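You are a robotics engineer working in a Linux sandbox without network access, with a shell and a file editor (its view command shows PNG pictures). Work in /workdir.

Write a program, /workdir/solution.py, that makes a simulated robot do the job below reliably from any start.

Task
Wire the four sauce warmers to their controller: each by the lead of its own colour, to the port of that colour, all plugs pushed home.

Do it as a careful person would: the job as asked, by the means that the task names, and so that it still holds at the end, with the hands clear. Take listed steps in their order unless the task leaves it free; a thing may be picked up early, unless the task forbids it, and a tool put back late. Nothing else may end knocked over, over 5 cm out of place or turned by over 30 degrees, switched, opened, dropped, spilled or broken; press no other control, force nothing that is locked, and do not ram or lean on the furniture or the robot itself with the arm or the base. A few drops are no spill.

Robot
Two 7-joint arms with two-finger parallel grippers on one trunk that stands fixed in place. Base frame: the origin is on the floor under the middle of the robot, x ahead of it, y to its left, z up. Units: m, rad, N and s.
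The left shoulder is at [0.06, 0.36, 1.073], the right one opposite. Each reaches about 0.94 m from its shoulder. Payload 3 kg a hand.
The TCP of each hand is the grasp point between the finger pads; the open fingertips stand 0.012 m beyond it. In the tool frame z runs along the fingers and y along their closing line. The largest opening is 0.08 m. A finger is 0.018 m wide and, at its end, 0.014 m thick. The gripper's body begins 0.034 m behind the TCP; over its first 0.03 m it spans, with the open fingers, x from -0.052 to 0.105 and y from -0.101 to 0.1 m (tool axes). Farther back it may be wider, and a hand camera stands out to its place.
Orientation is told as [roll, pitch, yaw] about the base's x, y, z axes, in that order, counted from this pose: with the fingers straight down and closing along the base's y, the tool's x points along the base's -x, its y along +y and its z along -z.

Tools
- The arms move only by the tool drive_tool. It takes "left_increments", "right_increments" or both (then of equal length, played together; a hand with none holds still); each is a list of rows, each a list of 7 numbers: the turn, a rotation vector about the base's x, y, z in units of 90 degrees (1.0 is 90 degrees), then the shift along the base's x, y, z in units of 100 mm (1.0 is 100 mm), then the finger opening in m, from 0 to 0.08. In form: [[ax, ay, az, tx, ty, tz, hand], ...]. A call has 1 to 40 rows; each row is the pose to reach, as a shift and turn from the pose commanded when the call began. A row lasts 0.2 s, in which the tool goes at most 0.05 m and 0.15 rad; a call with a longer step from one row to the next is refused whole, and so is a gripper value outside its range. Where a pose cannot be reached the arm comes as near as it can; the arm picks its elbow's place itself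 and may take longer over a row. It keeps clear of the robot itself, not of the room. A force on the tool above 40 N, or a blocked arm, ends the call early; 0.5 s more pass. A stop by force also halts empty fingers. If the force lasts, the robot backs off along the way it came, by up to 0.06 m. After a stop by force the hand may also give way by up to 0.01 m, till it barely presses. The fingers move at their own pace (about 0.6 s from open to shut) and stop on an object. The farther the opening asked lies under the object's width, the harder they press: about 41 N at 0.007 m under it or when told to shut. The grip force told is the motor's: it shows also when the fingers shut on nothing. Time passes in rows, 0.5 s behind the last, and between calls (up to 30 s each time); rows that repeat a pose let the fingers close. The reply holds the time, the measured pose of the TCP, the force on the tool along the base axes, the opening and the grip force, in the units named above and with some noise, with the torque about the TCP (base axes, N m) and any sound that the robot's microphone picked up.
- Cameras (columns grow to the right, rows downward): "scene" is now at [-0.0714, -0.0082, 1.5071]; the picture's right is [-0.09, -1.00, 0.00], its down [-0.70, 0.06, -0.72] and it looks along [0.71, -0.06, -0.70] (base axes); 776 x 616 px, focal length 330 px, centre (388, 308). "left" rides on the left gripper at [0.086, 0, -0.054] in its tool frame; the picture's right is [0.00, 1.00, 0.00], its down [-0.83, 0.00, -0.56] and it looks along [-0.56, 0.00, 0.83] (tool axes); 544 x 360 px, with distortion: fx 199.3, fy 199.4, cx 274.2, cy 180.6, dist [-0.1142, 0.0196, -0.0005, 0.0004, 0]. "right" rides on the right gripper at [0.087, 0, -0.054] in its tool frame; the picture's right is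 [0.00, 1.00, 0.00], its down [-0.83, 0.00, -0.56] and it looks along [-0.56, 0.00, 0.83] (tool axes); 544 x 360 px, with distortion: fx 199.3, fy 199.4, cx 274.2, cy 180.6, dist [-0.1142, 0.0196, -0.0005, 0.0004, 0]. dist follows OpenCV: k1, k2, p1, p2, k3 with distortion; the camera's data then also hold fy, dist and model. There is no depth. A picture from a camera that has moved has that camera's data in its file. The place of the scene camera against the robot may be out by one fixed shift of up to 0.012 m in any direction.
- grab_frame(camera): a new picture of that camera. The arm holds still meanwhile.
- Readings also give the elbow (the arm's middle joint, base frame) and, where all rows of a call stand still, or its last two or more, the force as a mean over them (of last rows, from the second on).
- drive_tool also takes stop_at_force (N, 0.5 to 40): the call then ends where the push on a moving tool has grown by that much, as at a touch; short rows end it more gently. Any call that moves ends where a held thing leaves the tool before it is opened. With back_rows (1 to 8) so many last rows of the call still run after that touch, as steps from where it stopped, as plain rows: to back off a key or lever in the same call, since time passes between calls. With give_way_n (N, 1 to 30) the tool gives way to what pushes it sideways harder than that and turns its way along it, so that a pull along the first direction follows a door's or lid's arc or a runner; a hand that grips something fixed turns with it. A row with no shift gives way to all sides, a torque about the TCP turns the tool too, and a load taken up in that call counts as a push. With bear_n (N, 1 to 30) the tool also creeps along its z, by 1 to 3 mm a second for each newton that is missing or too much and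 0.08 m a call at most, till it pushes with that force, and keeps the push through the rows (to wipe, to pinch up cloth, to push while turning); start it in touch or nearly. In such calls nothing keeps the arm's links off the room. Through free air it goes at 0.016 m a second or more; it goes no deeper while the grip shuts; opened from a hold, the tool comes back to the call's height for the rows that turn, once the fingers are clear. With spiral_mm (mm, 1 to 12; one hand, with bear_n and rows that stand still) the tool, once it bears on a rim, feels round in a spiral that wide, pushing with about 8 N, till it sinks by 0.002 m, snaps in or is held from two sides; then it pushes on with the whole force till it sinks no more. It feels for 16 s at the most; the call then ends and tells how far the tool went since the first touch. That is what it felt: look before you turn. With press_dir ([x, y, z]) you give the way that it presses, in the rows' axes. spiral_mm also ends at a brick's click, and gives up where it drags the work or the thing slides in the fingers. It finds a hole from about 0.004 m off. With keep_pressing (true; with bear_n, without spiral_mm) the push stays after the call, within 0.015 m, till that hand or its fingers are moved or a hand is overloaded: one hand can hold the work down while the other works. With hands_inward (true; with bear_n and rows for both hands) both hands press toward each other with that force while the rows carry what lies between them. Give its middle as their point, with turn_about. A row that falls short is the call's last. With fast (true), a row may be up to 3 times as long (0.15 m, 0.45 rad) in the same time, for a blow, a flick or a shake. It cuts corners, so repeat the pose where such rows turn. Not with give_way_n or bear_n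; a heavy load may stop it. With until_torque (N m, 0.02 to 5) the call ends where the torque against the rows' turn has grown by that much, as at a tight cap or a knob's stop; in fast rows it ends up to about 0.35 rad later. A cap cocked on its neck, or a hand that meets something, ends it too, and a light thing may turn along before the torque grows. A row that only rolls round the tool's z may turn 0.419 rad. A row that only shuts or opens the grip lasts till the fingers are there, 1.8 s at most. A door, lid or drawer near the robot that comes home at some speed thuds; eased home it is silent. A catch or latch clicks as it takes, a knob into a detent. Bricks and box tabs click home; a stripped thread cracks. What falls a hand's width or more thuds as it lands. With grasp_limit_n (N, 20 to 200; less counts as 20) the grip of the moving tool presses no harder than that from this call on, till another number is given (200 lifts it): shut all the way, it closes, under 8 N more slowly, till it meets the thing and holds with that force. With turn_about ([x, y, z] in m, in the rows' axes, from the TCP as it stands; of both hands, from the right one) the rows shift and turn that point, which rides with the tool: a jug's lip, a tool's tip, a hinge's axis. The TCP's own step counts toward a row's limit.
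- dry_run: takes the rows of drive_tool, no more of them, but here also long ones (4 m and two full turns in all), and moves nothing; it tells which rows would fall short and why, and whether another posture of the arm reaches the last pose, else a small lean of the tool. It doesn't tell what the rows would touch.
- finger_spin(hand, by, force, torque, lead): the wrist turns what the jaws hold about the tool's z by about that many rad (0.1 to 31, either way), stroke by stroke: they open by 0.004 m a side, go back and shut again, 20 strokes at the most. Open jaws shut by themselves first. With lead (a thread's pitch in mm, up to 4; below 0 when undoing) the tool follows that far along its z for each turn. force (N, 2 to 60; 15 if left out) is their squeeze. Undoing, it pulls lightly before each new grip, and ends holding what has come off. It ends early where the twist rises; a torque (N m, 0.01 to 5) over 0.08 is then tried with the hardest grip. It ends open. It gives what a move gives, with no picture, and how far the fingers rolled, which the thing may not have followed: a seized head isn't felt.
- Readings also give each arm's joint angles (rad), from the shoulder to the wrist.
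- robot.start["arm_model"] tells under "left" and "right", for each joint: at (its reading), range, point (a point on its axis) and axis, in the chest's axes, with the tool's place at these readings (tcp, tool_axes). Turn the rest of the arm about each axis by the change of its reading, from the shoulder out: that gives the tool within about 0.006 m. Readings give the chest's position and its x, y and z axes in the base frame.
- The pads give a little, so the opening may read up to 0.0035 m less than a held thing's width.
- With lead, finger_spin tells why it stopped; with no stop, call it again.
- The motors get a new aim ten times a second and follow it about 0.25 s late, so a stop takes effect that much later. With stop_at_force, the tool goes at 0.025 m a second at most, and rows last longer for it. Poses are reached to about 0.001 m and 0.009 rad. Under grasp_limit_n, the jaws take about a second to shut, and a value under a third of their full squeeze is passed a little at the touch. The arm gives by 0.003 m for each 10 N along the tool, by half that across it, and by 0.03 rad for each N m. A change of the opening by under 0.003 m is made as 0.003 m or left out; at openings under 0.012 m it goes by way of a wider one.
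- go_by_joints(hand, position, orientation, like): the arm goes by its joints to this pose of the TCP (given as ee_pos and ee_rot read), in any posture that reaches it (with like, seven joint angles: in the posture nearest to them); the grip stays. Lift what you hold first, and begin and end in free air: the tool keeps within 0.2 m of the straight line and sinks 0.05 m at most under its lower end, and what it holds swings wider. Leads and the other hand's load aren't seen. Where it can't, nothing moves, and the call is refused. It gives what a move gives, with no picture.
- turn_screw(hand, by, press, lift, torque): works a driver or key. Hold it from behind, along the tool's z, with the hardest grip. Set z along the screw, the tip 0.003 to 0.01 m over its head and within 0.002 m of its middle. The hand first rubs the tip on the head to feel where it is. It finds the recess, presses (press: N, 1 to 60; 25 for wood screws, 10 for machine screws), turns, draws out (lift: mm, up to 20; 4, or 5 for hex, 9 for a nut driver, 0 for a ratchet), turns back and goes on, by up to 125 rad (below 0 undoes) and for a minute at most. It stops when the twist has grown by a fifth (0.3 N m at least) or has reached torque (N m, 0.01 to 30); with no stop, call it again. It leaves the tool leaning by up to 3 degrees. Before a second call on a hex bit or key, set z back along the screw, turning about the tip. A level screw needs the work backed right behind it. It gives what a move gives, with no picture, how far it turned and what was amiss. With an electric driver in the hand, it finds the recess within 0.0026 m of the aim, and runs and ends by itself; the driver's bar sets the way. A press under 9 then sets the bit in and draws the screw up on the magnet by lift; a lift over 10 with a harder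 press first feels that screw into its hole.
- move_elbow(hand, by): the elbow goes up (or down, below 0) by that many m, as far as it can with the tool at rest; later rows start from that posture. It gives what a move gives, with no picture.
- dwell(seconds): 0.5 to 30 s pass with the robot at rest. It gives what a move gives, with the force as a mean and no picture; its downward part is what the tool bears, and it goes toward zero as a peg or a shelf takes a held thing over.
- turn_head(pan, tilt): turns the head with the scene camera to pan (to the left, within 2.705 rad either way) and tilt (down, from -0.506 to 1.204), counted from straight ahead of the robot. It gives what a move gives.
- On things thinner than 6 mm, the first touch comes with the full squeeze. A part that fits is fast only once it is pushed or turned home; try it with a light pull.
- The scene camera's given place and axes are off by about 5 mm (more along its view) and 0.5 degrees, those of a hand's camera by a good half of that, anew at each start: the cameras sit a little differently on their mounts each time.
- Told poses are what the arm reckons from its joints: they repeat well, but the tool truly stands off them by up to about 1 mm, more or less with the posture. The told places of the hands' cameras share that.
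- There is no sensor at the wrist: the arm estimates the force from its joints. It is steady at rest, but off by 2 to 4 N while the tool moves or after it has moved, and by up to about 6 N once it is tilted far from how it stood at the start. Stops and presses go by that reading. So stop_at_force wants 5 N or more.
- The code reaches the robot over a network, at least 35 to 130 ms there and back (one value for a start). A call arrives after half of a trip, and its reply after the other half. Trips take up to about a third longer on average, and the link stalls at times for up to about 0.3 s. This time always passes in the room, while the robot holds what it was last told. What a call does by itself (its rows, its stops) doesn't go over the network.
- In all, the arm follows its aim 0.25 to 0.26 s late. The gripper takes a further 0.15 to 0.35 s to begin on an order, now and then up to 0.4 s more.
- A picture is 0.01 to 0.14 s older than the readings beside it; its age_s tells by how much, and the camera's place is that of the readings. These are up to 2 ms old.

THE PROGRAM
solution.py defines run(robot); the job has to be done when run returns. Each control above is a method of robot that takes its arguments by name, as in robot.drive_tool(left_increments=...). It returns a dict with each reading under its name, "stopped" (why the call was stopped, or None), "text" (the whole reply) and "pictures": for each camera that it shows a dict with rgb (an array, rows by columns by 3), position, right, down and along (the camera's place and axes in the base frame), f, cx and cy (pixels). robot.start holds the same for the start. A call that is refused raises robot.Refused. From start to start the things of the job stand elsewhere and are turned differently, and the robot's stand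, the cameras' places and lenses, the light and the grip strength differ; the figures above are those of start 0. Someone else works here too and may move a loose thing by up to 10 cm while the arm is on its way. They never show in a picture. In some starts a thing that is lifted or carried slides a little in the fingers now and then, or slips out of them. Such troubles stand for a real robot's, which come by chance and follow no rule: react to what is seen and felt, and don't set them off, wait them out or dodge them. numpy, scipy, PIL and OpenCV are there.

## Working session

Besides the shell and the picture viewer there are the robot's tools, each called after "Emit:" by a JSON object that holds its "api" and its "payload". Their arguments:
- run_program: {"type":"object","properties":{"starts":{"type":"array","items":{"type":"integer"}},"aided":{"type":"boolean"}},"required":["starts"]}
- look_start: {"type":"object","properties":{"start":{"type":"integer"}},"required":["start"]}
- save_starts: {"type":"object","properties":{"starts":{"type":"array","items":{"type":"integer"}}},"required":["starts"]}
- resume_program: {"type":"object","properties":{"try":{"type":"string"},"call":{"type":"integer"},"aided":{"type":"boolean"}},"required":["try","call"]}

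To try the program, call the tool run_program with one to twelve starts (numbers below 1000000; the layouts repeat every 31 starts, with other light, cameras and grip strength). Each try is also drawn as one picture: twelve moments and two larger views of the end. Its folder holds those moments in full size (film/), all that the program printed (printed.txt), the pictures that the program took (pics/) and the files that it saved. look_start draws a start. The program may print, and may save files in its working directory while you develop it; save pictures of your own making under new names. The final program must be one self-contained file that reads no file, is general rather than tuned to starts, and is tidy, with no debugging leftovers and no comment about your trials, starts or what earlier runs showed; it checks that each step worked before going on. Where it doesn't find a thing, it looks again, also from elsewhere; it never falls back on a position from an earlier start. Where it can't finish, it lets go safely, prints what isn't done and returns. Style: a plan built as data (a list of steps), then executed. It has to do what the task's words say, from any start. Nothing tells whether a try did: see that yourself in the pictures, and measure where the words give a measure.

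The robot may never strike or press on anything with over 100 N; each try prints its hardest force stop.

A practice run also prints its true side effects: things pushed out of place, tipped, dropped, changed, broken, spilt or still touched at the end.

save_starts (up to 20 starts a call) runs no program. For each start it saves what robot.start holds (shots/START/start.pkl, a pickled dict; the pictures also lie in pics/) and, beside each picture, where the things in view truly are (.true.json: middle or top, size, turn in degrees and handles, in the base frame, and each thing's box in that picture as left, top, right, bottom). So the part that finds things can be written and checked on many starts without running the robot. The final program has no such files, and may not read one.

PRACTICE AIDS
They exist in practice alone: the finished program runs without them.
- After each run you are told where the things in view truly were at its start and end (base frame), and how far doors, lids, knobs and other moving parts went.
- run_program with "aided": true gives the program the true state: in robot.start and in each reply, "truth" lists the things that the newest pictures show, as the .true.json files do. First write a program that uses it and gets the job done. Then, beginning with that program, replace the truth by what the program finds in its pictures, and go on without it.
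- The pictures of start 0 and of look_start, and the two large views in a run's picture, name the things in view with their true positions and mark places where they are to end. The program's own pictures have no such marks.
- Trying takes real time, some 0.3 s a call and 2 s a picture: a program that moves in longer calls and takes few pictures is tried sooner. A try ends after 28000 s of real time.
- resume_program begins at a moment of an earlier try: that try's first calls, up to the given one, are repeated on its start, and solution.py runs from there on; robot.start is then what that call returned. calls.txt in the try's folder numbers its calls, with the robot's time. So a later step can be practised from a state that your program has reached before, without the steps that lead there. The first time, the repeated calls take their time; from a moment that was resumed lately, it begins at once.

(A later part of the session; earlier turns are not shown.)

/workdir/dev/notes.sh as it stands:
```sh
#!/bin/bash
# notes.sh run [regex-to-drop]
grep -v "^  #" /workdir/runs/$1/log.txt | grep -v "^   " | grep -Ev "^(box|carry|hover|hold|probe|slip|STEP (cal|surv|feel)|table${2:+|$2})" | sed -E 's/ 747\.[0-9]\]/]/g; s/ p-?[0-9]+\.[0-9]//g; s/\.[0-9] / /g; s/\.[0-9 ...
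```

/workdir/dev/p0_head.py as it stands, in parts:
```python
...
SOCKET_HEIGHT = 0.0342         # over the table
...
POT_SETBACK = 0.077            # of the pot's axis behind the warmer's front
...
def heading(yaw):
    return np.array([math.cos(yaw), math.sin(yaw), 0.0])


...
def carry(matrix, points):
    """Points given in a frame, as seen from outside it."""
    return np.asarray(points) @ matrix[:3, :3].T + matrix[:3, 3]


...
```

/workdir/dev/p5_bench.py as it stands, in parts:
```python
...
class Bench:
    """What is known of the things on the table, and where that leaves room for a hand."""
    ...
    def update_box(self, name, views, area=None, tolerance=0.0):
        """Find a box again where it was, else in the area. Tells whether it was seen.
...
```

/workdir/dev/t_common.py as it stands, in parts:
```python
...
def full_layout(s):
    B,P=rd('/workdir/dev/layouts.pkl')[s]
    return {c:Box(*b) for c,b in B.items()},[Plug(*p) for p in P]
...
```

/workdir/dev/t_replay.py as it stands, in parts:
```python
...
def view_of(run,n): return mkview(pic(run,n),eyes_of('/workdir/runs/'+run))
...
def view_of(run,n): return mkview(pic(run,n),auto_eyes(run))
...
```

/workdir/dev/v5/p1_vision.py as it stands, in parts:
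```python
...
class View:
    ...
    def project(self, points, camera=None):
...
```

Emit:
{"api": "run_program", "payload": {"starts": [7,17,28,9,1,4], "aided": true}}

```text
start 7: the program ran to its end; ended at 1741 s after 794 calls; force stops 2, the hardest at 40 N; side effects: none; picture: runs/043_start7/film.png
truly, at the start (base frame, m): red lead middle [0.617, -0.242, 0.743]; red plug middle [0.558, -0.101, 0.746], turned 27.0 degrees; red plug middle [0.595, -0.096, 0.746], turned 54.0 degrees; yellow lead middle [0.504, 0.264, 0.739]; yellow plug middle [0.547, 0.119, 0.746], turned -134.0 degrees; yellow plug middle [0.587, 0.138, 0.746], turned -155.0 degrees; green lead middle [0.65, -0.158, 0.743]; green plug middle [0.624, -0.012, 0.746], turned 175.0 degrees; green plug middle [0.667, -0.006, 0.746], turned 88.0 degrees; blue lead middle [0.688, 0.35, 0.742]; blue plug middle [0.678, 0.2, 0.746], turned 113.0 degrees; blue plug middle [0.722, 0.203, 0.746], turned 78.0 degrees; pesto warmer middle [0.791, -0.138, 0.808], turned -91.0 degrees; gravy warmer middle [0.773, 0.39, 0.808], turned -85.0 degrees; curry warmer middle [0.827, 0.232, 0.808], turned -89.0 degrees; cream warmer middle [0.816, -0.275, 0.808], turned -96.0 degrees
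truly, at the end (base frame, m): red lead middle [0.597, 0.228, 0.759]; red plug middle [0.694, 0.38, 0.773], turned -167.0 degrees; red plug middle [0.698, 0.077, 0.774], turned -91.0 degrees; yellow lead middle [0.715, 0.208, 0.759]; yellow plug middle [0.701, 0.12, 0.774], turned -94.0 degrees; yellow plug middle [0.748, 0.23, 0.774], turned 120.0 degrees; green lead middle [0.565, -0.087, 0.754]; green plug middle [0.712, -0.138, 0.774], turned 67.0 degrees; green plug middle [0.692, -0.012, 0.774], turned -8.0 degrees; blue lead middle [0.592, -0.102, 0.752]; blue plug middle [0.739, -0.264, 0.773], turned -175.0 degrees; blue plug middle [0.695, 0.032, 0.774], turned -112.0 degrees; gravy warmer middle [0.774, 0.388, 0.808], turned -84.0 degrees; cream warmer middle [0.818, -0.274, 0.808], turned -97.0 degrees
home: 8

start 17: the program ran to its end; ended at 950 s after 459 calls; force stops 0; side effects: sw blue lead b is still touched; picture: runs/043_start17/film.png
truly, at the start (base frame, m): red lead middle [0.571, -0.223, 0.743]; red plug middle [0.537, -0.076, 0.746], turned 141.0 degrees; red plug middle [0.581, -0.073, 0.746], turned -178.0 degrees; yellow lead middle [0.673, 0.256, 0.742]; yellow plug middle [0.655, 0.106, 0.746], turned -177.0 degrees; yellow plug middle [0.699, 0.107, 0.746], turned -33.0 degrees; green lead middle [0.638, -0.28, 0.743]; green plug middle [0.667, -0.133, 0.746], turned -122.0 degrees; green plug middle [0.71, -0.145, 0.746], turned -36.0 degrees; blue lead middle [0.758, 0.083, 0.742]; blue plug middle [0.667, -0.037, 0.746], turned -64.0 degrees; blue plug middle [0.706, -0.058, 0.746], turned -87.0 degrees; curry warmer middle [0.792, 0.133, 0.809], turned -84.0 degrees; pesto warmer middle [0.822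, -0.244, 0.808], turned -94.0 degrees; gravy warmer middle [0.812, 0.284, 0.808], turned -80.0 degrees; cream warmer middle [0.851, -0.409, 0.808], turned -111.0 degrees
truly, at the end (base frame, m): red lead middle [0.657, -0.525, 0.743]; red plug middle [0.676, -0.682, 0.749], turned 84.0 degrees; red plug middle [0.581, -0.657, 0.746], turned -142.0 degrees; yellow lead middle [0.653, 0.427, 0.743]; yellow plug middle [0.678, 0.581, 0.749], turned 94.0 degrees; yellow plug middle [0.591, 0.568, 0.746], turned -164.0 degrees; green lead middle [0.599, -0.171, 0.752]; green plug middle [0.745, -0.114, 0.774], turned -33.0 degrees; green plug middle [0.743, -0.239, 0.773], turned -25.0 degrees; blue lead middle [0.697, -0.042, 0.773]; blue plug middle [0.751, -0.07, 0.774], turned -154.0 degrees; blue plug middle [0.691, -0.207, 0.835], turned 4.0 degrees; pesto warmer middle [0.823, -0.244, 0.808], turned -94.0 degrees; warmer controller middle [0.827, -0.057, 0.771], turned -97.0 degrees; cream warmer middle [0.851, -0.409, 0.808], turned -111.0 degrees; curry warmer middle [0.775, 0.107, 0.808], turned -85.0 degrees
abort troubles

start 28: the program ran to its end; ended at 1134 s after 537 calls; force stops 0; side effects: sw blue lead b is still touched; picture: runs/043_start28/film.png
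truly, at the start (base frame, m): red lead middle [0.738, -0.188, 0.773]; red plug middle [0.67, -0.068, 0.746], turned -44.0 degrees; red plug middle [0.711, -0.051, 0.746], turned 123.0 degrees; yellow lead middle [0.562, 0.254, 0.74]; yellow plug middle [0.605, 0.109, 0.746], turned -69.0 degrees; yellow plug middle [0.644, 0.127, 0.746], turned -153.0 degrees; green lead middle [0.652, -0.324, 0.742]; green plug middle [0.668, -0.174, 0.746], turned 134.0 degrees; green plug middle [0.711, -0.185, 0.746], turned 79.0 degrees; blue lead middle [0.764, 0.248, 0.742]; blue plug middle [0.699, 0.112, 0.746], turned 36.0 degrees; blue plug middle [0.741, 0.099, 0.746], turned 80.0 degrees; pesto warmer middle [0.825, -0.241, 0.808], turned -97.0 degrees
truly, at the end (base frame, m): red lead middle [0.693, -0.524, 0.743]; red plug middle [0.722, -0.679, 0.749], turned 5.0 degrees; red plug middle [0.622, -0.654, 0.749], turned -17.0 degrees; yellow lead middle [0.711, 0.42, 0.743]; yellow plug middle [0.726, 0.579, 0.749], turned 92.0 degrees; yellow plug middle [0.648, 0.554, 0.746], turned 136.0 degrees; green lead middle [0.613, -0.166, 0.75]; green plug middle [0.77, -0.118, 0.774], turned -30.0 degrees; green plug middle [0.747, -0.231, 0.773], turned -22.0 degrees; blue lead middle [0.667, -0.07, 0.77]; blue plug middle [0.766, -0.074, 0.774], turned 163.0 degrees; blue plug middle [0.669, -0.237, 0.829], turned -11.0 degrees; pesto warmer middle [0.825, -0.24, 0.808], turned -97.0 degrees; warmer controller middle [0.838, -0.046, 0.771], turned -85.0 degrees; cream warmer middle [0.868, -0.408, 0.808], turned -107.0 degrees; gravy warmer middle [0.689, 0.076, 0.808], turned 31.0 degrees
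abort troubles

start 9: the program ran to its end; ended at 1405 s after 642 calls; force stops 0; side effects: none; picture: runs/043_start9/film.png
truly, at the start (base frame, m): red lead middle [0.575, -0.273, 0.742]; red plug middle [0.617, -0.128, 0.746], turned -14.0 degrees; red plug middle [0.657, -0.146, 0.746], turned -17.0 degrees; yellow lead middle [0.7, 0.199, 0.743]; yellow plug middle [0.627, 0.068, 0.746], turned -136.0 degrees; yellow plug middle [0.668, 0.051, 0.746], turned 167.0 degrees; green lead middle [0.699, -0.206, 0.742]; green plug middle [0.671, -0.055, 0.746], turned 103.0 degrees; green plug middle [0.714, -0.061, 0.746], turned 64.0 degrees; blue lead middle [0.746, 0.3, 0.744]; blue plug middle [0.692, 0.157, 0.746], turned -90.0 degrees; blue plug middle [0.739, 0.151, 0.746], turned 148.0 degrees; pesto warmer middle [0.807, -0.142, 0.808], turned -91.0 degrees; curry warmer middle [0.839, 0.241, 0.808], turned -87.0 degrees; gravy warmer middle [0.828, 0.401, 0.808], turned -73.0 degrees; cream warmer middle [0.873, -0.308, 0.808], turned -103.0 degrees
truly, at the end (base frame, m): red lead middle [0.673, 0.207, 0.758]; red plug middle [0.753, 0.376, 0.774], turned -73.0 degrees; red plug middle [0.764, 0.074, 0.774], turned 86.0 degrees; yellow lead middle [0.62, 0.189, 0.75]; yellow plug middle [0.767, 0.117, 0.774], turned -136.0 degrees; yellow plug middle [0.759, 0.238, 0.774], turned -124.0 degrees; green lead middle [0.608, -0.06, 0.75]; green plug middle [0.728, -0.141, 0.774], turned 46.0 degrees; green plug middle [0.757, -0.014, 0.774], turned 21.0 degrees; blue lead middle [0.679, -0.124, 0.757]; blue plug middle [0.76, 0.029, 0.774], turned 153.0 degrees; blue plug middle [0.795, -0.291, 0.774], turned 175.0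 degrees; gravy warmer middle [0.828, 0.4, 0.808], turned -72.0 degrees
home: 8

start 1: the program ran to its end; ended at 911 s after 422 calls; force stops 1, the hardest at 40 N; side effects: none; picture: runs/043_start1/film.png
truly, at the start (base frame, m): red lead middle [0.583, -0.134, 0.742]; red plug middle [0.557, 0.015, 0.746], turned -73.0 degrees; red plug middle [0.601, 0.016, 0.746], turned 6.0 degrees; yellow lead middle [0.555, 0.298, 0.743]; yellow plug middle [0.541, 0.145, 0.746], turned 118.0 degrees; yellow plug middle [0.584, 0.152, 0.746], turned -115.0 degrees; green lead middle [0.786, -0.21, 0.742]; green plug middle [0.679, -0.104, 0.746], turned -42.0 degrees; green plug middle [0.714, -0.078, 0.746], turned -141.0 degrees; blue lead middle [0.62, 0.242, 0.743]; blue plug middle [0.634, 0.095, 0.746], turned -3.0 degrees; blue plug middle [0.677, 0.1, 0.746], turned 25.0 degrees; gravy warmer middle [0.782, 0.329, 0.808], turned -85.0 degrees; curry warmer middle [0.81, 0.19, 0.808], turned -90.0 degrees; warmer controller middle [0.827, 0.004, 0.771], turned -85.0 degrees; pesto warmer middle [0.899, -0.186, 0.808], turned -101.0 degrees
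truly, at the end (base frame, m): red lead middle [0.664, -0.474, 0.743]; red plug middle [0.678, -0.637, 0.749], turned 88.0 degrees; red plug middle [0.578, -0.594, 0.746], turned 17.0 degrees; green lead middle [0.682, -0.169, 0.751]; green plug middle [0.822, -0.142, 0.773], turned 44.0 degrees; green plug middle [0.765, -0.072, 0.774], turned -91.0 degrees; blue lead middle [0.596, 0.103, 0.742]; blue plug middle [0.607, -0.054, 0.746], turned -61.0 degrees; blue plug middle [0.746, 0.021, 0.746], turned 136.0 degrees; warmer controller middle [0.83, 0.003, 0.771], turned -83.0 degrees; curry warmer middle [0.81, 0.19, 0.808], turned -90.0 degrees; pesto warmer middle [0.895, -0.174, 0.808], turned -114.0 degrees; gravy warmer middle [0.782, 0.329, 0.808], turned -85.0 degrees; cream warmer middle [0.9, -0.366, 0.808], turned -118.0 degrees
abort troubles

start 4: the program ran to its end; ended at 1042 s after 466 calls; force stops 0; side effects: none; picture: runs/043_start4/film.png
truly, at the start (base frame, m): red lead middle [0.574, -0.278, 0.742]; red plug middle [0.542, -0.131, 0.746], turned 75.0 degrees; red plug middle [0.584, -0.129, 0.746], turned 2.0 degrees; yellow lead middle [0.605, 0.265, 0.742]; yellow plug middle [0.538, 0.13, 0.746], turned 163.0 degrees; yellow plug middle [0.58, 0.116, 0.746], turned -53.0 degrees; green lead middle [0.615, -0.265, 0.744]; green plug middle [0.646, -0.117, 0.746], turned 60.0 degrees; green plug middle [0.682, -0.132, 0.746], turned -27.0 degrees; blue lead middle [0.707, 0.114, 0.742]; blue plug middle [0.634, -0.013, 0.746], turned -117.0 degrees; blue plug middle [0.673, -0.033, 0.746], turned -117.0 degrees; curry warmer middle [0.833, 0.199, 0.808], turned -88.0 degrees; gravy warmer middle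 [0.853, 0.347, 0.808], turned -77.0 degrees; pesto warmer middle [0.843, -0.186, 0.808], turned -90.0 degrees
truly, at the end (base frame, m): red lead middle [0.655, 0.159, 0.753]; red plug middle [0.776, 0.328, 0.773], turned 103.0 degrees; red plug middle [0.744, 0.022, 0.774], turned -85.0 degrees; yellow lead middle [0.602, 0.132, 0.75]; yellow plug middle [0.741, 0.066, 0.774], turned -119.0 degrees; yellow plug middle [0.753, 0.195, 0.773], turned -179.0 degrees; green lead middle [0.613, -0.141, 0.751]; green plug middle [0.751, -0.066, 0.774], turned -14.0 degrees; blue lead middle [0.656, -0.183, 0.754]; blue plug middle [0.819, -0.327, 0.774], turned -146.0 degrees; blue plug middle [0.747, -0.022, 0.774], turned -100.0 degrees
home: 8
```

```bash
cd /workdir/dev; for s in 17 28; do echo "== $s"; ./notes.sh 043_start$s 'seat|set aside|hoisted|STEP set|straighten|put (red|yellow)|take (red|yellow)|fetch the green|take green' | head -20; done;  for s in 7 9; do ./notes.sh 043_start$s | grep -E "^(T |tipped|pinned \[)"; done; python3 seq.py 043_start17:12:40:3 043_start28:12:40:3 043_start1:12:50:3
```

```text
== 17
STEP free_lead green @97 p20
pinned None -0.5100 @97 p20
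STEP free_lead blue @97 p20
pinned [726 126 774] y6 0.2556 @97 p20
take blue[666 -37 746] y242 0.6359 right G(a0 u0.45 t0.30 r0.12 c1 e0) @101 p21
TROUBLE the left arm fell short @110 p22
put blue[649. -35 746] y-86 0.0000 0.0000 @110 p22
pinned [726 119 773] y10 0.2242 @121 p24
take blue[637 -55 746] y250 0.0000 right G(a0 u0.00 t0.30 r0.00 c1 e0) @125 p25
haul stop [3. 5 -1] 0.0122 @133 p26
TROUBLE the left arm fell short @135 p26
put blue[636. -65 746] y-86 0.0000 0.0000 @135 p26
pinned [731. 95 773] y24 0.2814 @146 p28
STEP wire green @146 p28
STEP wire blue @222 p40
fetch the blue port blue[704 -58 746] y242 blue[630 -92. 746] y257 | way @230 p43
take blue[704 -58 746] y242 0.6450 left G(a0 u0.00 t0.00 r0.23 c1 e0) @233 p43
put blue[688. -49 746] y-29 0.0000 0.0050 @240 p44
fetch the blue port blue[664 -79 746] y291 blue[631 -91 746] y258 | way @253 p47
take blue[664 -79 746] y291 1.5866 left G(a10 u0.22 t0.30 r0.00 c1 e0) @255 p47
== 28
STEP free_lead green @94 p18
pinned None -0.5100 @94 p18
STEP free_lead blue @94 p18
pinned [778 287 775] y12 0.2059 @94 p18
take blue[698 109 746] y253 0.8376 right G(a0 u0.22 t0.00 r0.12 c1 e0) @102 p19
tipped P[819. 297. 875.] y13 t0.25 r-0.00 [1 0. -1] @114 p20
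TROUBLE the warmer doesn't lean on the fingers @118 p20
put blue[688. 98 746] y-86 0.0000 0.0000 @118 p20
pinned [776 271 775] y19 0.2143 @129 p22
take blue[684 82 746] y256 0.5907 right G(a0 u0.22 t0.15 r0.12 c1 e0) @136 p23
tipped P[816. 285. 875.] y20 t0.25 r-0.00 [1 -0 -1. ] @148 p24
TROUBLE the warmer doesn't lean on the fingers @152 p24
put blue[675. 83 746] y-86 0.0000 0.0046 @152 p24
pinned [777 258 774] y26 0.2165 @163 p26
STEP wire green @163 p26
put green[662. -156 746] y57 0.0000 0.0000 @174 p28
STEP wire blue @259 p42
fetch the blue port blue[740 95 746] y254 blue[672 67 746] y255 | way blue[672 67 746] y255 @268 p45
take blue[673 67 746] y255 0.3217 left G(a0 u0.00 t0.30 r0.12 c1 e0) @271 p46
put blue[649. -19 746] y-86 0.0000 0.0000 @278 p47
pinned [705 383 774] y4 0.2657 @107 p24
tipped P[746. 387. 874.] y5 t0.25 r-0.00 [-0 0 -0] @125 p26
pinned [705 383 774] y4 0.2666 @139 p28
tipped P[747. 386. 875.] y5 t0.25 r0.00 [-0 -0 -0] @160 p30
pinned [705 383 774] y4 0.2661 @175 p32
pinned [765 380 773] y17 0.1321 @94 p18
tipped P[804. 393. 874.] y18 t0.25 r0.00 [-1 0 -2] @112 p20
pinned [765 380 773] y17 0.0870 @127 p22
tipped P[804. 393. 876.] y18 t0.25 r-0.00 [-0 1. -0] @144 p24
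```

View /workdir/dev/a.png

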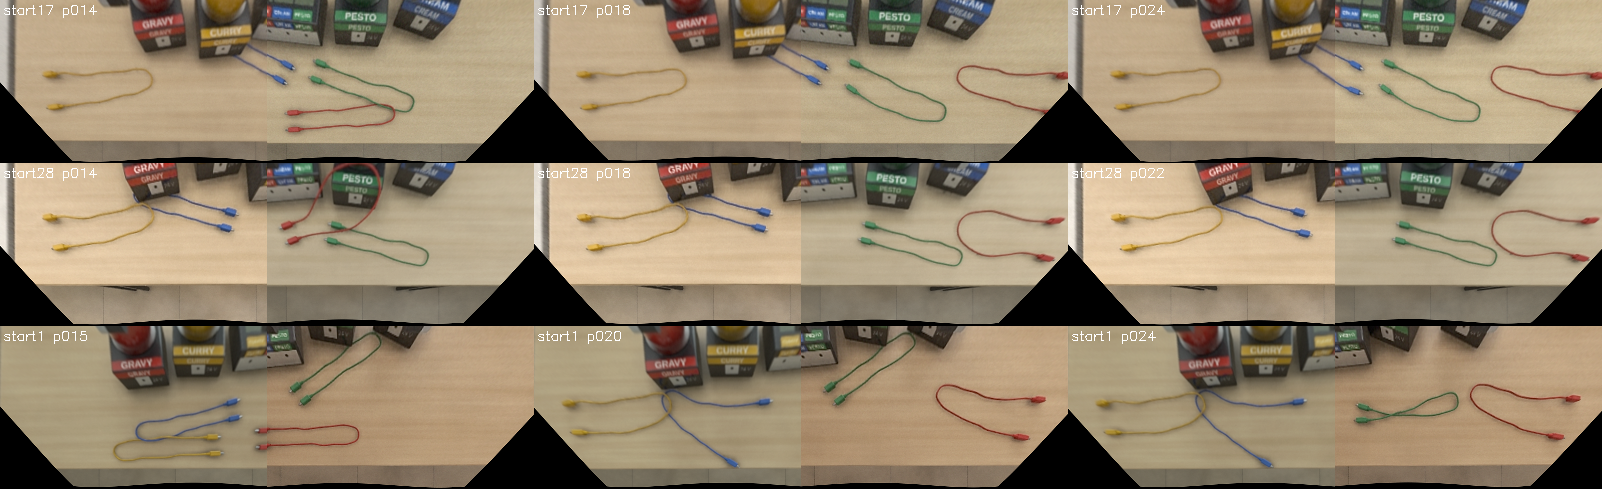

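```bash
cd /workdir/dev; grep -E "^  #(10[6-9]|110|13[0-5]) " ../runs/043_start17/log.txt | cut -c1-260; echo; ./notes.sh 043_start1 'seat|set aside|hoisted|STEP set|straighten|put (red|yellow)|take (red|yellow)' | sed -n '5,60p' | cut -c1-150; grep -h "on the tool" ../runs/043_start[17]/log.txt | cut -c1-220
python3 - <<'E'
from t_replay import *
import cv2
v=view_of('034_start28',9); B=full_layout(28)[0]['red']; b=Bench(); b.boxes={'red':B}; b.update_box('red',[v]); B=b.boxes['red']
im=cv2.resize(v.picture['rgb'],None,fx=4,fy=4,interpolation=cv2.INTER_CUBIC)
for z,r,c in ((.12,.043,(0,255,0)),(.11,.043,(0,0,255)),(.10,.043,(255,255,0)),(.136,.01,(255,0,255))):
    P=carry(B.place,[heading(a)*r+[POT_SETBACK,0,z-SOCKET_HEIGHT] for a in np.linspace(0,6.28,60)])
    for u in (v.project(P)+.5)*4: cv2.circle(im,tuple(u.astype(int)),1,c,-1)
cv2.imwrite('a.png',im[450:950,780:1420,::-1])
E
```

```text
  #106 [274.9 1s] r2 [0.666, -0.0336, 0.7838] [0.126, -0.297, -1.625] F [-0.6, 0.6, 0.8] op 0.0326   
  #107 [276.9 1s] r7 [0.6664, -0.0331, 0.7587] [0.126, -0.298, -1.617] F [0.0, 0.0, 2.4] op 0.0326 {'stop_at_force': 8.0}  
  #108 [278.3 2s] r2 [0.6664, -0.0328, 0.759] [0.125, -0.296, -1.618] F [1.3, 1.5, 2.8] op 0.012   
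  #109 [280.4 6s] r3 [0.6667, -0.0319, 0.7983] [0.125, -0.296, -1.618] F [2.7, 4.8, -2.4] op 0.012 {'stop_at_force': 10.0}  
  #110 [283.7 7s] l11 [0.6795, 0.1897, 0.9318] [0.002, -0.32, 0.085] F [0.6, -0.2, 1.6] op 0.0   ['left hand out of reach, approached as far as the arm can: row 9 (row 9: the arm would meet the other arm; short by 0.011 m and 0.017 rad)']
  #130 [322.8 1s] r2 [0.6392, -0.0531, 0.7804] [0.007, -0.3, -1.916] F [-0.1, 1.4, 1.3] op 0.0222   
  #131 [324.8 1s] r7 [0.6388, -0.0526, 0.7553] [-0.002, -0.302, -1.914] F [1.5, 0.2, 2.0] op 0.0222 {'stop_at_force': 8.0}  
  #132 [326.1 2s] r2 [0.6389, -0.0529, 0.7553] [-0.004, -0.297, -1.913] F [0.2, -0.3, 2.2] op 0.0122   
  #133 [328.6 7s] r3 [0.6393, -0.0498, 0.7935] [-0.002, -0.297, -1.913] F [3.0, 5.7, -1.9] op 0.0122 {'stop_at_force': 10.0} stopped in row 3 (right hand): the force on the tool changed by as much as was asked; the commanded pose now lies on the row's line, as
  #134 [329.4 2s] r1 [0.6391, -0.0539, 0.7949] [-0.002, -0.295, -1.913] F [5.7, 8.4, -1.8] op 0.0122 {'stop_at_force': 10.0}  
  #135 [333.2 9s] l11 [0.7019, 0.1598, 0.9238] [0.0, -0.349, 0.159] F [-0.1, 0.4, 1.4] op 0.0   ['left hand out of reach, approached as far as the arm can: row 10 (row 10: the arm would meet the other arm; short by 0.015 m and 0.017 rad)']

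STEP wire green @101 p20
fetch the green warmer green[715 -77 747. ] y127 green[680 -104. 747. ] y126 | way @104 p21
take green[715 -77 747. ] y127 1.0550 right G(a0 u0.00 t0.00 r-0.23 c1 e0) @105 p21
put green[623. -74 747. ] y86 0.0000 0.0000 @112 p22
fetch the green warmer green[661 -78. 747. ] y73 green[626 -73 747. ] y90 | way @125 p25
take green[661 -78. 747. ] y73 1.2001 right G(a0 u0.00 t0.30 r0.00 c1 e0) @126 p25
fetch the green port green[620 -46. 747. ] y113 | way @175 p34
take green[620 -46. 747. ] y113 0.3726 right G(a0 u0.00 t0.30 r0.00 c1 e0) @178 p34
STEP wire blue @207 p38
fetch the blue port blue[677 93 747. ] y277 blue[513 175 747. ] y240 | way blue[513 175 747. ] y240 @216 p41
take blue[514 180 747. ] y239 0.0000 left G(a0 u0.00 t0.30 r0.00 c1 e0) @219 p42
put blue[610. 5 747. ] y-86 0.0000 0.0000 @227 p43
fetch the blue port blue[677 93 747. ] y275 blue[607 0 747. ] y277 | way @241 p46
take blue[677 93 747. ] y275 0.5329 left G(a0 u0.00 t0.15 r0.23 c1 e0) @242 p46
TROUBLE the right hand met something on its way down @279 p50
fetch the blue port blue[608 -53 747. ] y301 blue[768 -57 747. ] y150 | way blue[768 -57 747. ] y150 @298 p54
TROUBLE the blue plug isn't where it seemed to be @300 p55
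fetch the blue port blue[609. -52 747. ] y301 blue[756. -12 747. ] y164 | way blue[756. -12 747. ] y164 @307 p58
take blue[761 -21 747. ] y-12 1.1047 left G(a-10 u0.00 t0.30 r0.12 c1 e0) @311 p59
put blue[701. 40 747. ] y0 0.0098 0.0049 @318 p60
fetch the blue port blue[708 23 747. ] y334 blue[607 -53 747. ] y285 | way @331 p63
take blue[708 23 747. ] y334 0.3163 left G(a0 u0.00 t0.30 r0.12 c1 e0) @332 p63
TROUBLE the fingers met something beside the blue plug @339 p64
fetch the blue port blue[709. 22 747. ] y332 blue[607 -53 747. ] y286 | way @347 p67
take blue[709. 22 747. ] y332 1.9200 left G(a0 u0.00 t0.30 r0.12 c1 e-24) @348 p67
opening 0.0000 @356 p68
TROUBLE the fingers didn't shut on the blue plug @357 p68
fetch the blue port blue[729 11 747. ] y331 blue[607 -54. 747. ] y286 | way @365 p71
take blue[729 11 747. ] y331 2.3450 left G(a0 u0.00 t0.30 r0.23 c1 e0) @366 p71
opening 0.0000 @373 p72
TROUBLE the fingers didn't shut on the blue plug @374 p72
fetch the blue port blue[733 22 747. ] y337 blue[607 -54 747. ] y286 | way @382 p75
take blue[733 22 747. ] y337 4.0850 left G(a0 u0.00 t0.30 r0.23 c1 e-24) @383 p75
rake P[745. 43. 760.] y36 t0.30 r-0.17 0.0035 @383 p75
TROUBLE the fingers didn't get behind the blue plug @387 p75
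fetch the blue port blue[733 22 747. ] y333 blue[607 -53 747. ] y286 | way @395 p78
take blue[733 22 747. ] y333 0.3450 left G(a0 u0.00 t0.30 r0.23 c1 e0) @396 p78
opening 0.0000 @403 p79
TROUBLE the fingers didn't shut on the blue plug @404 p79
fetch the blue port blue[734 22 747. ] y333 blue[607 -53 747. ] y286 | way @412 p82
take blue[734 22 747. ] y333 2.0850 left G(a0 u0.00 t0.30 r0.23 c1 e-24) @413 p82
opening 0.0000 @421 p83
TROUBLE the fingers didn't shut on the blue plug @422 p83
  #28 [38.7 2s] r20 [0.6486, -0.0602, 0.7546] [-0.002, -0.298, 0.001] F [0.4, 0.8, 0.9] op 0.0 {'stop_at_force': 6.0} stopped in row 15 (right hand): the force on the tool changed by as much as was asked; the commanded p
  #94 [251.6 2s] r2 [0.6751, -0.6285, 0.7582] [-0.003, -0.3, -1.501] F [-0.6, 3.0, 0.8] op 0.012 {'stop_at_force': 6.0} stopped in row 2 (right hand): the force on the tool changed by as much as was asked; the commanded 
  #225 [510.4 2s] l7 [0.517, 0.1825, 0.7668] [0.007, -0.304, -2.124] F [-1.4, -0.2, 0.0] op 0.0216 {'stop_at_force': 8.0} stopped in row 6 (left hand): the force on the tool changed by as much as was asked; the commanded
  #266 [602.7 3s] l13 [0.7624, -0.0284, 0.7901] [0.035, -0.142, 0.143] F [-1.3, 1.3, -0.6] op 0.0118  stopped in row 5 (left hand): the force on the tool passed its limit at 40 N (the readings are from after the stop); t
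  #277 [628.1 3s] r13 [0.7546, -0.0333, 0.7912] [0.0, -0.298, 0.175] F [-1.4, 0.2, 3.3] op 0.0215 {'stop_at_force': 8.0} stopped in row 13 (right hand): the force on the tool changed by as much as was asked; the commande
  #278 [629.5 3s] r3 [0.7541, -0.0339, 0.7884] [0.002, -0.298, 0.175] F [-1.4, 2.1, 2.6] op 0.0217 {'stop_at_force': 8.0} stopped in row 3 (right hand): the force on the tool changed by as much as was asked; the commande
  #279 [630.9 2s] r2 [0.7541, -0.0336, 0.7864] [0.007, -0.297, 0.169] F [-2.5, 2.2, 2.5] op 0.0217 {'stop_at_force': 8.0} stopped in row 2 (right hand): the force on the tool changed by as much as was asked; the commande
  #338 [749.7 2s] l6 [0.7049, 0.0238, 0.7659] [0.122, -0.299, -0.49] F [-2.1, -0.6, 2.0] op 0.0226 {'stop_at_force': 8.0} stopped in row 6 (left hand): the force on the tool changed by as much as was asked; the commanded
  #339 [750.9 1s] l2 [0.7047, 0.0236, 0.7658] [0.124, -0.298, -0.501] F [-1.5, 0.0, 2.2] op 0.0226 {'stop_at_force': 8.0} stopped in row 2 (left hand): the force on the tool changed by as much as was asked; the commanded
  #386 [844.7 4s] l18 [0.7463, 0.042, 0.766] [-0.18, -0.291, 0.686] F [-0.6, -0.3, 2.1] op 0.0 {'stop_at_force': 8.0} stopped in row 18 (left hand): the force on the tool changed by as much as was asked; the commanded po
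  #387 [845.9 3s] l2 [0.7455, 0.0424, 0.7658] [-0.178, -0.295, 0.679] F [-0.2, -0.7, 0.9] op 0.0 {'stop_at_force': 8.0} stopped in row 2 (left hand): the force on the tool changed by as much as was asked; the commanded p
  #28 [41.0 2s] l20 [0.5966, 0.0514, 0.7538] [0.0, -0.297, 0.0] F [-0.6, 2.0, 2.0] op 0.0 {'stop_at_force': 6.0} stopped in row 16 (left hand): the force on the tool changed by as much as was asked; the commanded pose no
  #100 [262.4 2s] r1 [0.6751, -0.571, 0.7563] [0.003, -0.298, -1.501] F [1.1, 0.5, -1.6] op 0.0122 {'stop_at_force': 6.0} stopped in row 1 (right hand): the force on the tool changed by as much as was asked; the commande
  #189 [449.8 10s] l20 [0.5953, 0.0464, 0.7645] [-0.003, -0.002, 0.995] F [0.0, 0.7, 1.7] op 0.0119 {'stop_at_force': 6.0} stopped in row 20 (left hand): the force on the tool changed by as much as was asked; the command
  #315 [703.1 1s] l1 [0.5706, 0.0857, 0.7559] [-0.002, -0.303, -1.501] F [-0.6, -0.8, 2.3] op 0.0122 {'stop_at_force': 6.0} stopped in row 1 (left hand): the force on the tool changed by as much as was asked; the command
  #379 [831.3 1s] l2 [0.7175, 0.2088, 0.7967] [0.232, -0.141, -1.29] F [-0.4, 0.5, 2.8] op 0.0265  stopped in row 2 (left hand): the force on the tool passed its limit at 40 N (the readings are from after the stop); the 
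TROUBLE the left arm was stopped: stopped in row 2 (left hand): the force on the tool passed its limit at 40 N (the readings are from after the stop); the commanded pose is now the measured one @379 p72
  #393 [858.0 1s] l2 [0.7181, 0.2074, 0.7969] [0.236, -0.141, -1.3] F [1.3, -1.0, 0.1] op 0.0273  stopped in row 2 (left hand): the force on the tool passed its limit at 40 N (the readings are from after the stop); the c
TROUBLE the left arm was stopped: stopped in row 2 (left hand): the force on the tool passed its limit at 40 N (the readings are from after the stop); the commanded pose is now the measured one @393 p76
  #466 [1009.9 14s] r20 [0.6019, -0.0811, 0.7619] [0.005, -0.302, -0.499] F [0.7, 1.9, -0.4] op 0.0119 {'stop_at_force': 6.0} stopped in row 20 (right hand): the force on the tool changed by as much as was asked; the com
  #539 [1184.9 5s] l6 [0.5959, 0.1706, 0.758] [-0.005, -0.302, 1.002] F [-0.3, -0.4, 3.6] op 0.0124 {'stop_at_force': 6.0} stopped in row 6 (left hand): the force on the tool changed by as much as was asked; the commande
```

View /workdir/dev/a.png

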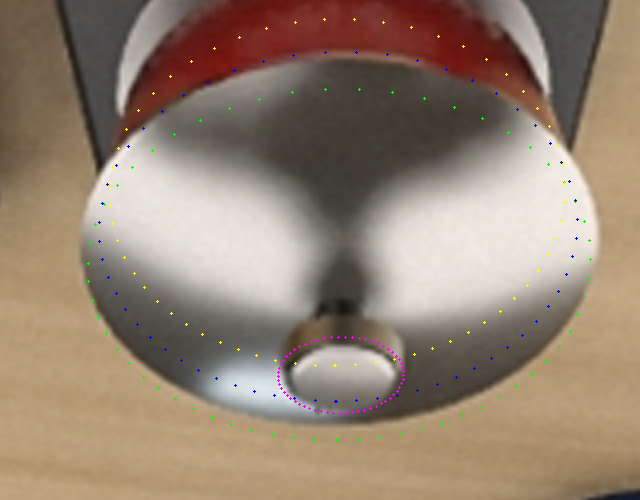

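```bash
cd /workdir; ls; ls dev; wc -l dev/p*.py; cat build.sh; cat dev/p0_head.py
```

```text
__pycache__
dev
pics
runs
shots
solution.py
start0
a.png
b.png
base.py
build.sh
e1.py
e2.py
e3.py
e4.py
e5.py
e6.py
e_aside.py
e_conn.py
e_free.py
e_over.py
e_push.py
e_res.py
e_ring.py
e_tmp.py
ed.py
geo.py
held.pkl
held_new.pkl
layouts.pkl
ls_truth.py
m0.png
m1.png
m2.png
m3.png
mk.sh
mont.py
mounts.pkl
notes.sh
p0_head.py
p1_vision.py
p2_plugs.py
p3_space.py
p4_arm.py
p5_bench.py
p6_job.py
seq.py
t1.py
t2.py
t3.py
t4.py
t5.py
t6.py
t7.py
t8.py
t_aside.py
t_bench.py
t_common.py
t_cross.py
t_end.py
t_hang.py
t_held_data.py
t_held_show.py
t_hold.py
t_layouts.py
t_moves.py
t_pics.py
t_push.py
t_replay.py
t_runs.py
t_seat.py
t_slip.py
t_stat.py
t_tags.py
t_tmp.py
t_top.py
t_trace.py
top.py
v1
v2
v3
v3t
v4
v5
x_log.py
x_tail.py
   134 dev/p0_head.py
   428 dev/p1_vision.py
   177 dev/p2_plugs.py
   179 dev/p3_space.py
   166 dev/p4_arm.py
   350 dev/p5_bench.py
   706 dev/p6_job.py
  2140 total
"""Wire four sauce warmers to their controller, each by the lead of its own colour.

The hand cameras are first calibrated on the robot's own fingertips. The boxes and
plugs are then found by fitting their shapes to the pictures. The plan is a list of
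steps, one for each socket: fetch a plug of its colour, push it home, check the seat.
"""
import collections
import contextlib
import copy
import functools
import itertools
import math
from dataclasses import dataclass, field, replace

import cv2
import numpy as np
from scipy.optimize import least_squares
from scipy.spatial.transform import Rotation

HANDS = ("left", "right")
SIDE = {"left": 1, "right": -1}
UP = np.array([0.0, 0.0, 1.0])
CONTROLLER = "controller"      # the warmers go by their colours

# Sizes of the things, in metres.
BENCH_HEIGHT = 0.74            # first guess for the search; then measured by touch
TOP_THICKNESS = 0.04           # of the table
SOCKET_HEIGHT = 0.0342         # over the table
BASE_HEIGHT = 0.062            # of the controller, and of a warmer without its pot
WARMER_SIZE = 0.13, 0.115      # depth and width
CONTROLLER_SIZE = 0.12, 0.2
POT_SETBACK = 0.077            # of the pot's axis behind the warmer's front
POT = (0.043, 0.12), (0.012, 0.137)   # radius and top of the pot and of its knob
REAR_FEET = 0.118              # behind the warmer's front
PORT_PITCH = 0.0444
PLUG_HALF_WIDTH = 0.0065
PLUG_HALF_LENGTH = 0.0135      # of the square body
PLUG_TIP = 0.0235              # from the middle of the body
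PLUG_TAIL = 0.0245
PLUG_ROUNDING = 0.002
PIN_LENGTH = PLUG_TIP - PLUG_HALF_LENGTH
LEAD_LENGTH = 0.51
LEAD_RADIUS = 0.002
TRACE_STEP = 0.004             # between the spots at which a lead is traced
EDGE_MARGIN = 0.03             # a plug nearer to the table's edge isn't safe from falling
TABLE_END = 0.68               # how far to either side of the controller the table is used
ASIDE = 0.36                   # a plug farther out than this is clear of the leads being wired
APRON = 0.085                  # how far behind a plugged-in plug its lead comes down to the table

# The hand.
FINGERTIP = 0.012              # beyond the TCP
FINGER_GAP = 0.022             # opening that goes round a plug
SHOULDER = np.array([0.06, 0.36, 1.073])
TILT = 0.3                     # at work; keeps the gripper's body back from the pots
REACHING_TILT = 1.2            # for a plug that hangs in front of the table
REACHING_TURNS = 0.9, 1.1, 0.6, 0.3, 0.0   # of the hand toward the robot's middle, for the same
TWIST = 0.28                   # from one end of a stroke to the other, in working a plug in
STIFFNESS = 3500.0             # of the arm, in newtons a metre
TRAVEL_HEIGHT = 0.17           # of the TCP over the table; clears the pots
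HOIST_HEIGHT = 0.7             # a lead held by one plug hangs clear of the table
TIPPING = 0.15                 # lean of a warmer that lets a lead out from under its front feet
TOW_HEIGHT = 0.015             # by which a pinched lead is lifted
CARRY_HEIGHTS = 0.098, 0.115, 0.135, TRAVEL_HEIGHT   # the lower, the less the rest of the lead stirs

# The way of the hand in laying a lead aside: in from the edge, out from the middle, height, yaw.
WAITING_COURSE = ((0.08, 0.57, 0.55, -1.57), (0.08, 0.46, 0.44, -1.57), (0.11, 0.42, 0.38, -0.52),
                  (0.15, 0.42, 0.33, 0.52), (0.18, 0.46, 0.27, 1.57), (0.18, 0.62, 0.12, 1.57))

# Turns of the hand against a plug, and its leans as (tilt, roll), that a grasp may have.
GRASP_TURNS = [spin + turn for spin in (0.0, math.pi) for turn in (0.0, 0.22, -0.22, 0.45, -0.45)]
GRASP_LEANS = [(tilt, roll) for tilt in (TILT, 0.15, 0.0) for roll in (0.0, 0.12, -0.12, 0.23, -0.23, 0.33, -0.33)]

# Where along a covered plug the open fingers may come down, to slide up to its body from there.
GRASP_ENTRIES = -0.024, -0.034, -0.046, 0.036, 0.048

# Shifts of the places from which the hands look over the table: ahead, outward, up.
VANTAGE_SHIFTS = (0.0, 0.0, 0.0), (0.02, 0.2, 0.0), (-0.05, 0.09, -0.04), (0.04, -0.07, -0.05)

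# Colours as (log red/green, log green/blue).
WOOD = np.array([0.18, 0.27])
COLOURS = {
    "green": np.array([-0.50, 0.42]),
    "blue": np.array([-0.37, -0.50]),
    "yellow": np.array([0.32, 1.15]),
    "red": np.array([1.00, 0.20]),
}


# ---------------------------------------------------------------- geometry

def heading(yaw):
    return np.array([math.cos(yaw), math.sin(yaw), 0.0])


def leftward(yaw):
    return heading(yaw + math.pi / 2)


def wrap(angle):
    return (angle + math.pi) % (2 * math.pi) - math.pi


def turned(order, angles):
    return Rotation.from_euler(order, angles).as_matrix()


def frame(axes, origin):
    matrix = np.eye(4)
    matrix[:3, :3], matrix[:3, 3] = axes, origin
    return matrix


def carry(matrix, points):
    """Points given in a frame, as seen from outside it."""
    return np.asarray(points) @ matrix[:3, :3].T + matrix[:3, 3]


def grid(*axes):
    return np.array(list(itertools.product(*axes)), float)


def ramp(values, low, high):
    return np.clip((values - low) / (high - low), 0.0, 1.0)


FINGERS_DOWN = np.diag([-1.0, 1.0, -1.0])


def told_tool(readings, hand):
    """The tool's frame from a set of readings."""
    axes = turned("xyz", readings[hand + "_ee_rot"]) @ FINGERS_DOWN
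    return frame(axes, readings[hand + "_ee_pos"])

cat: build.sh: No such file or directory
```

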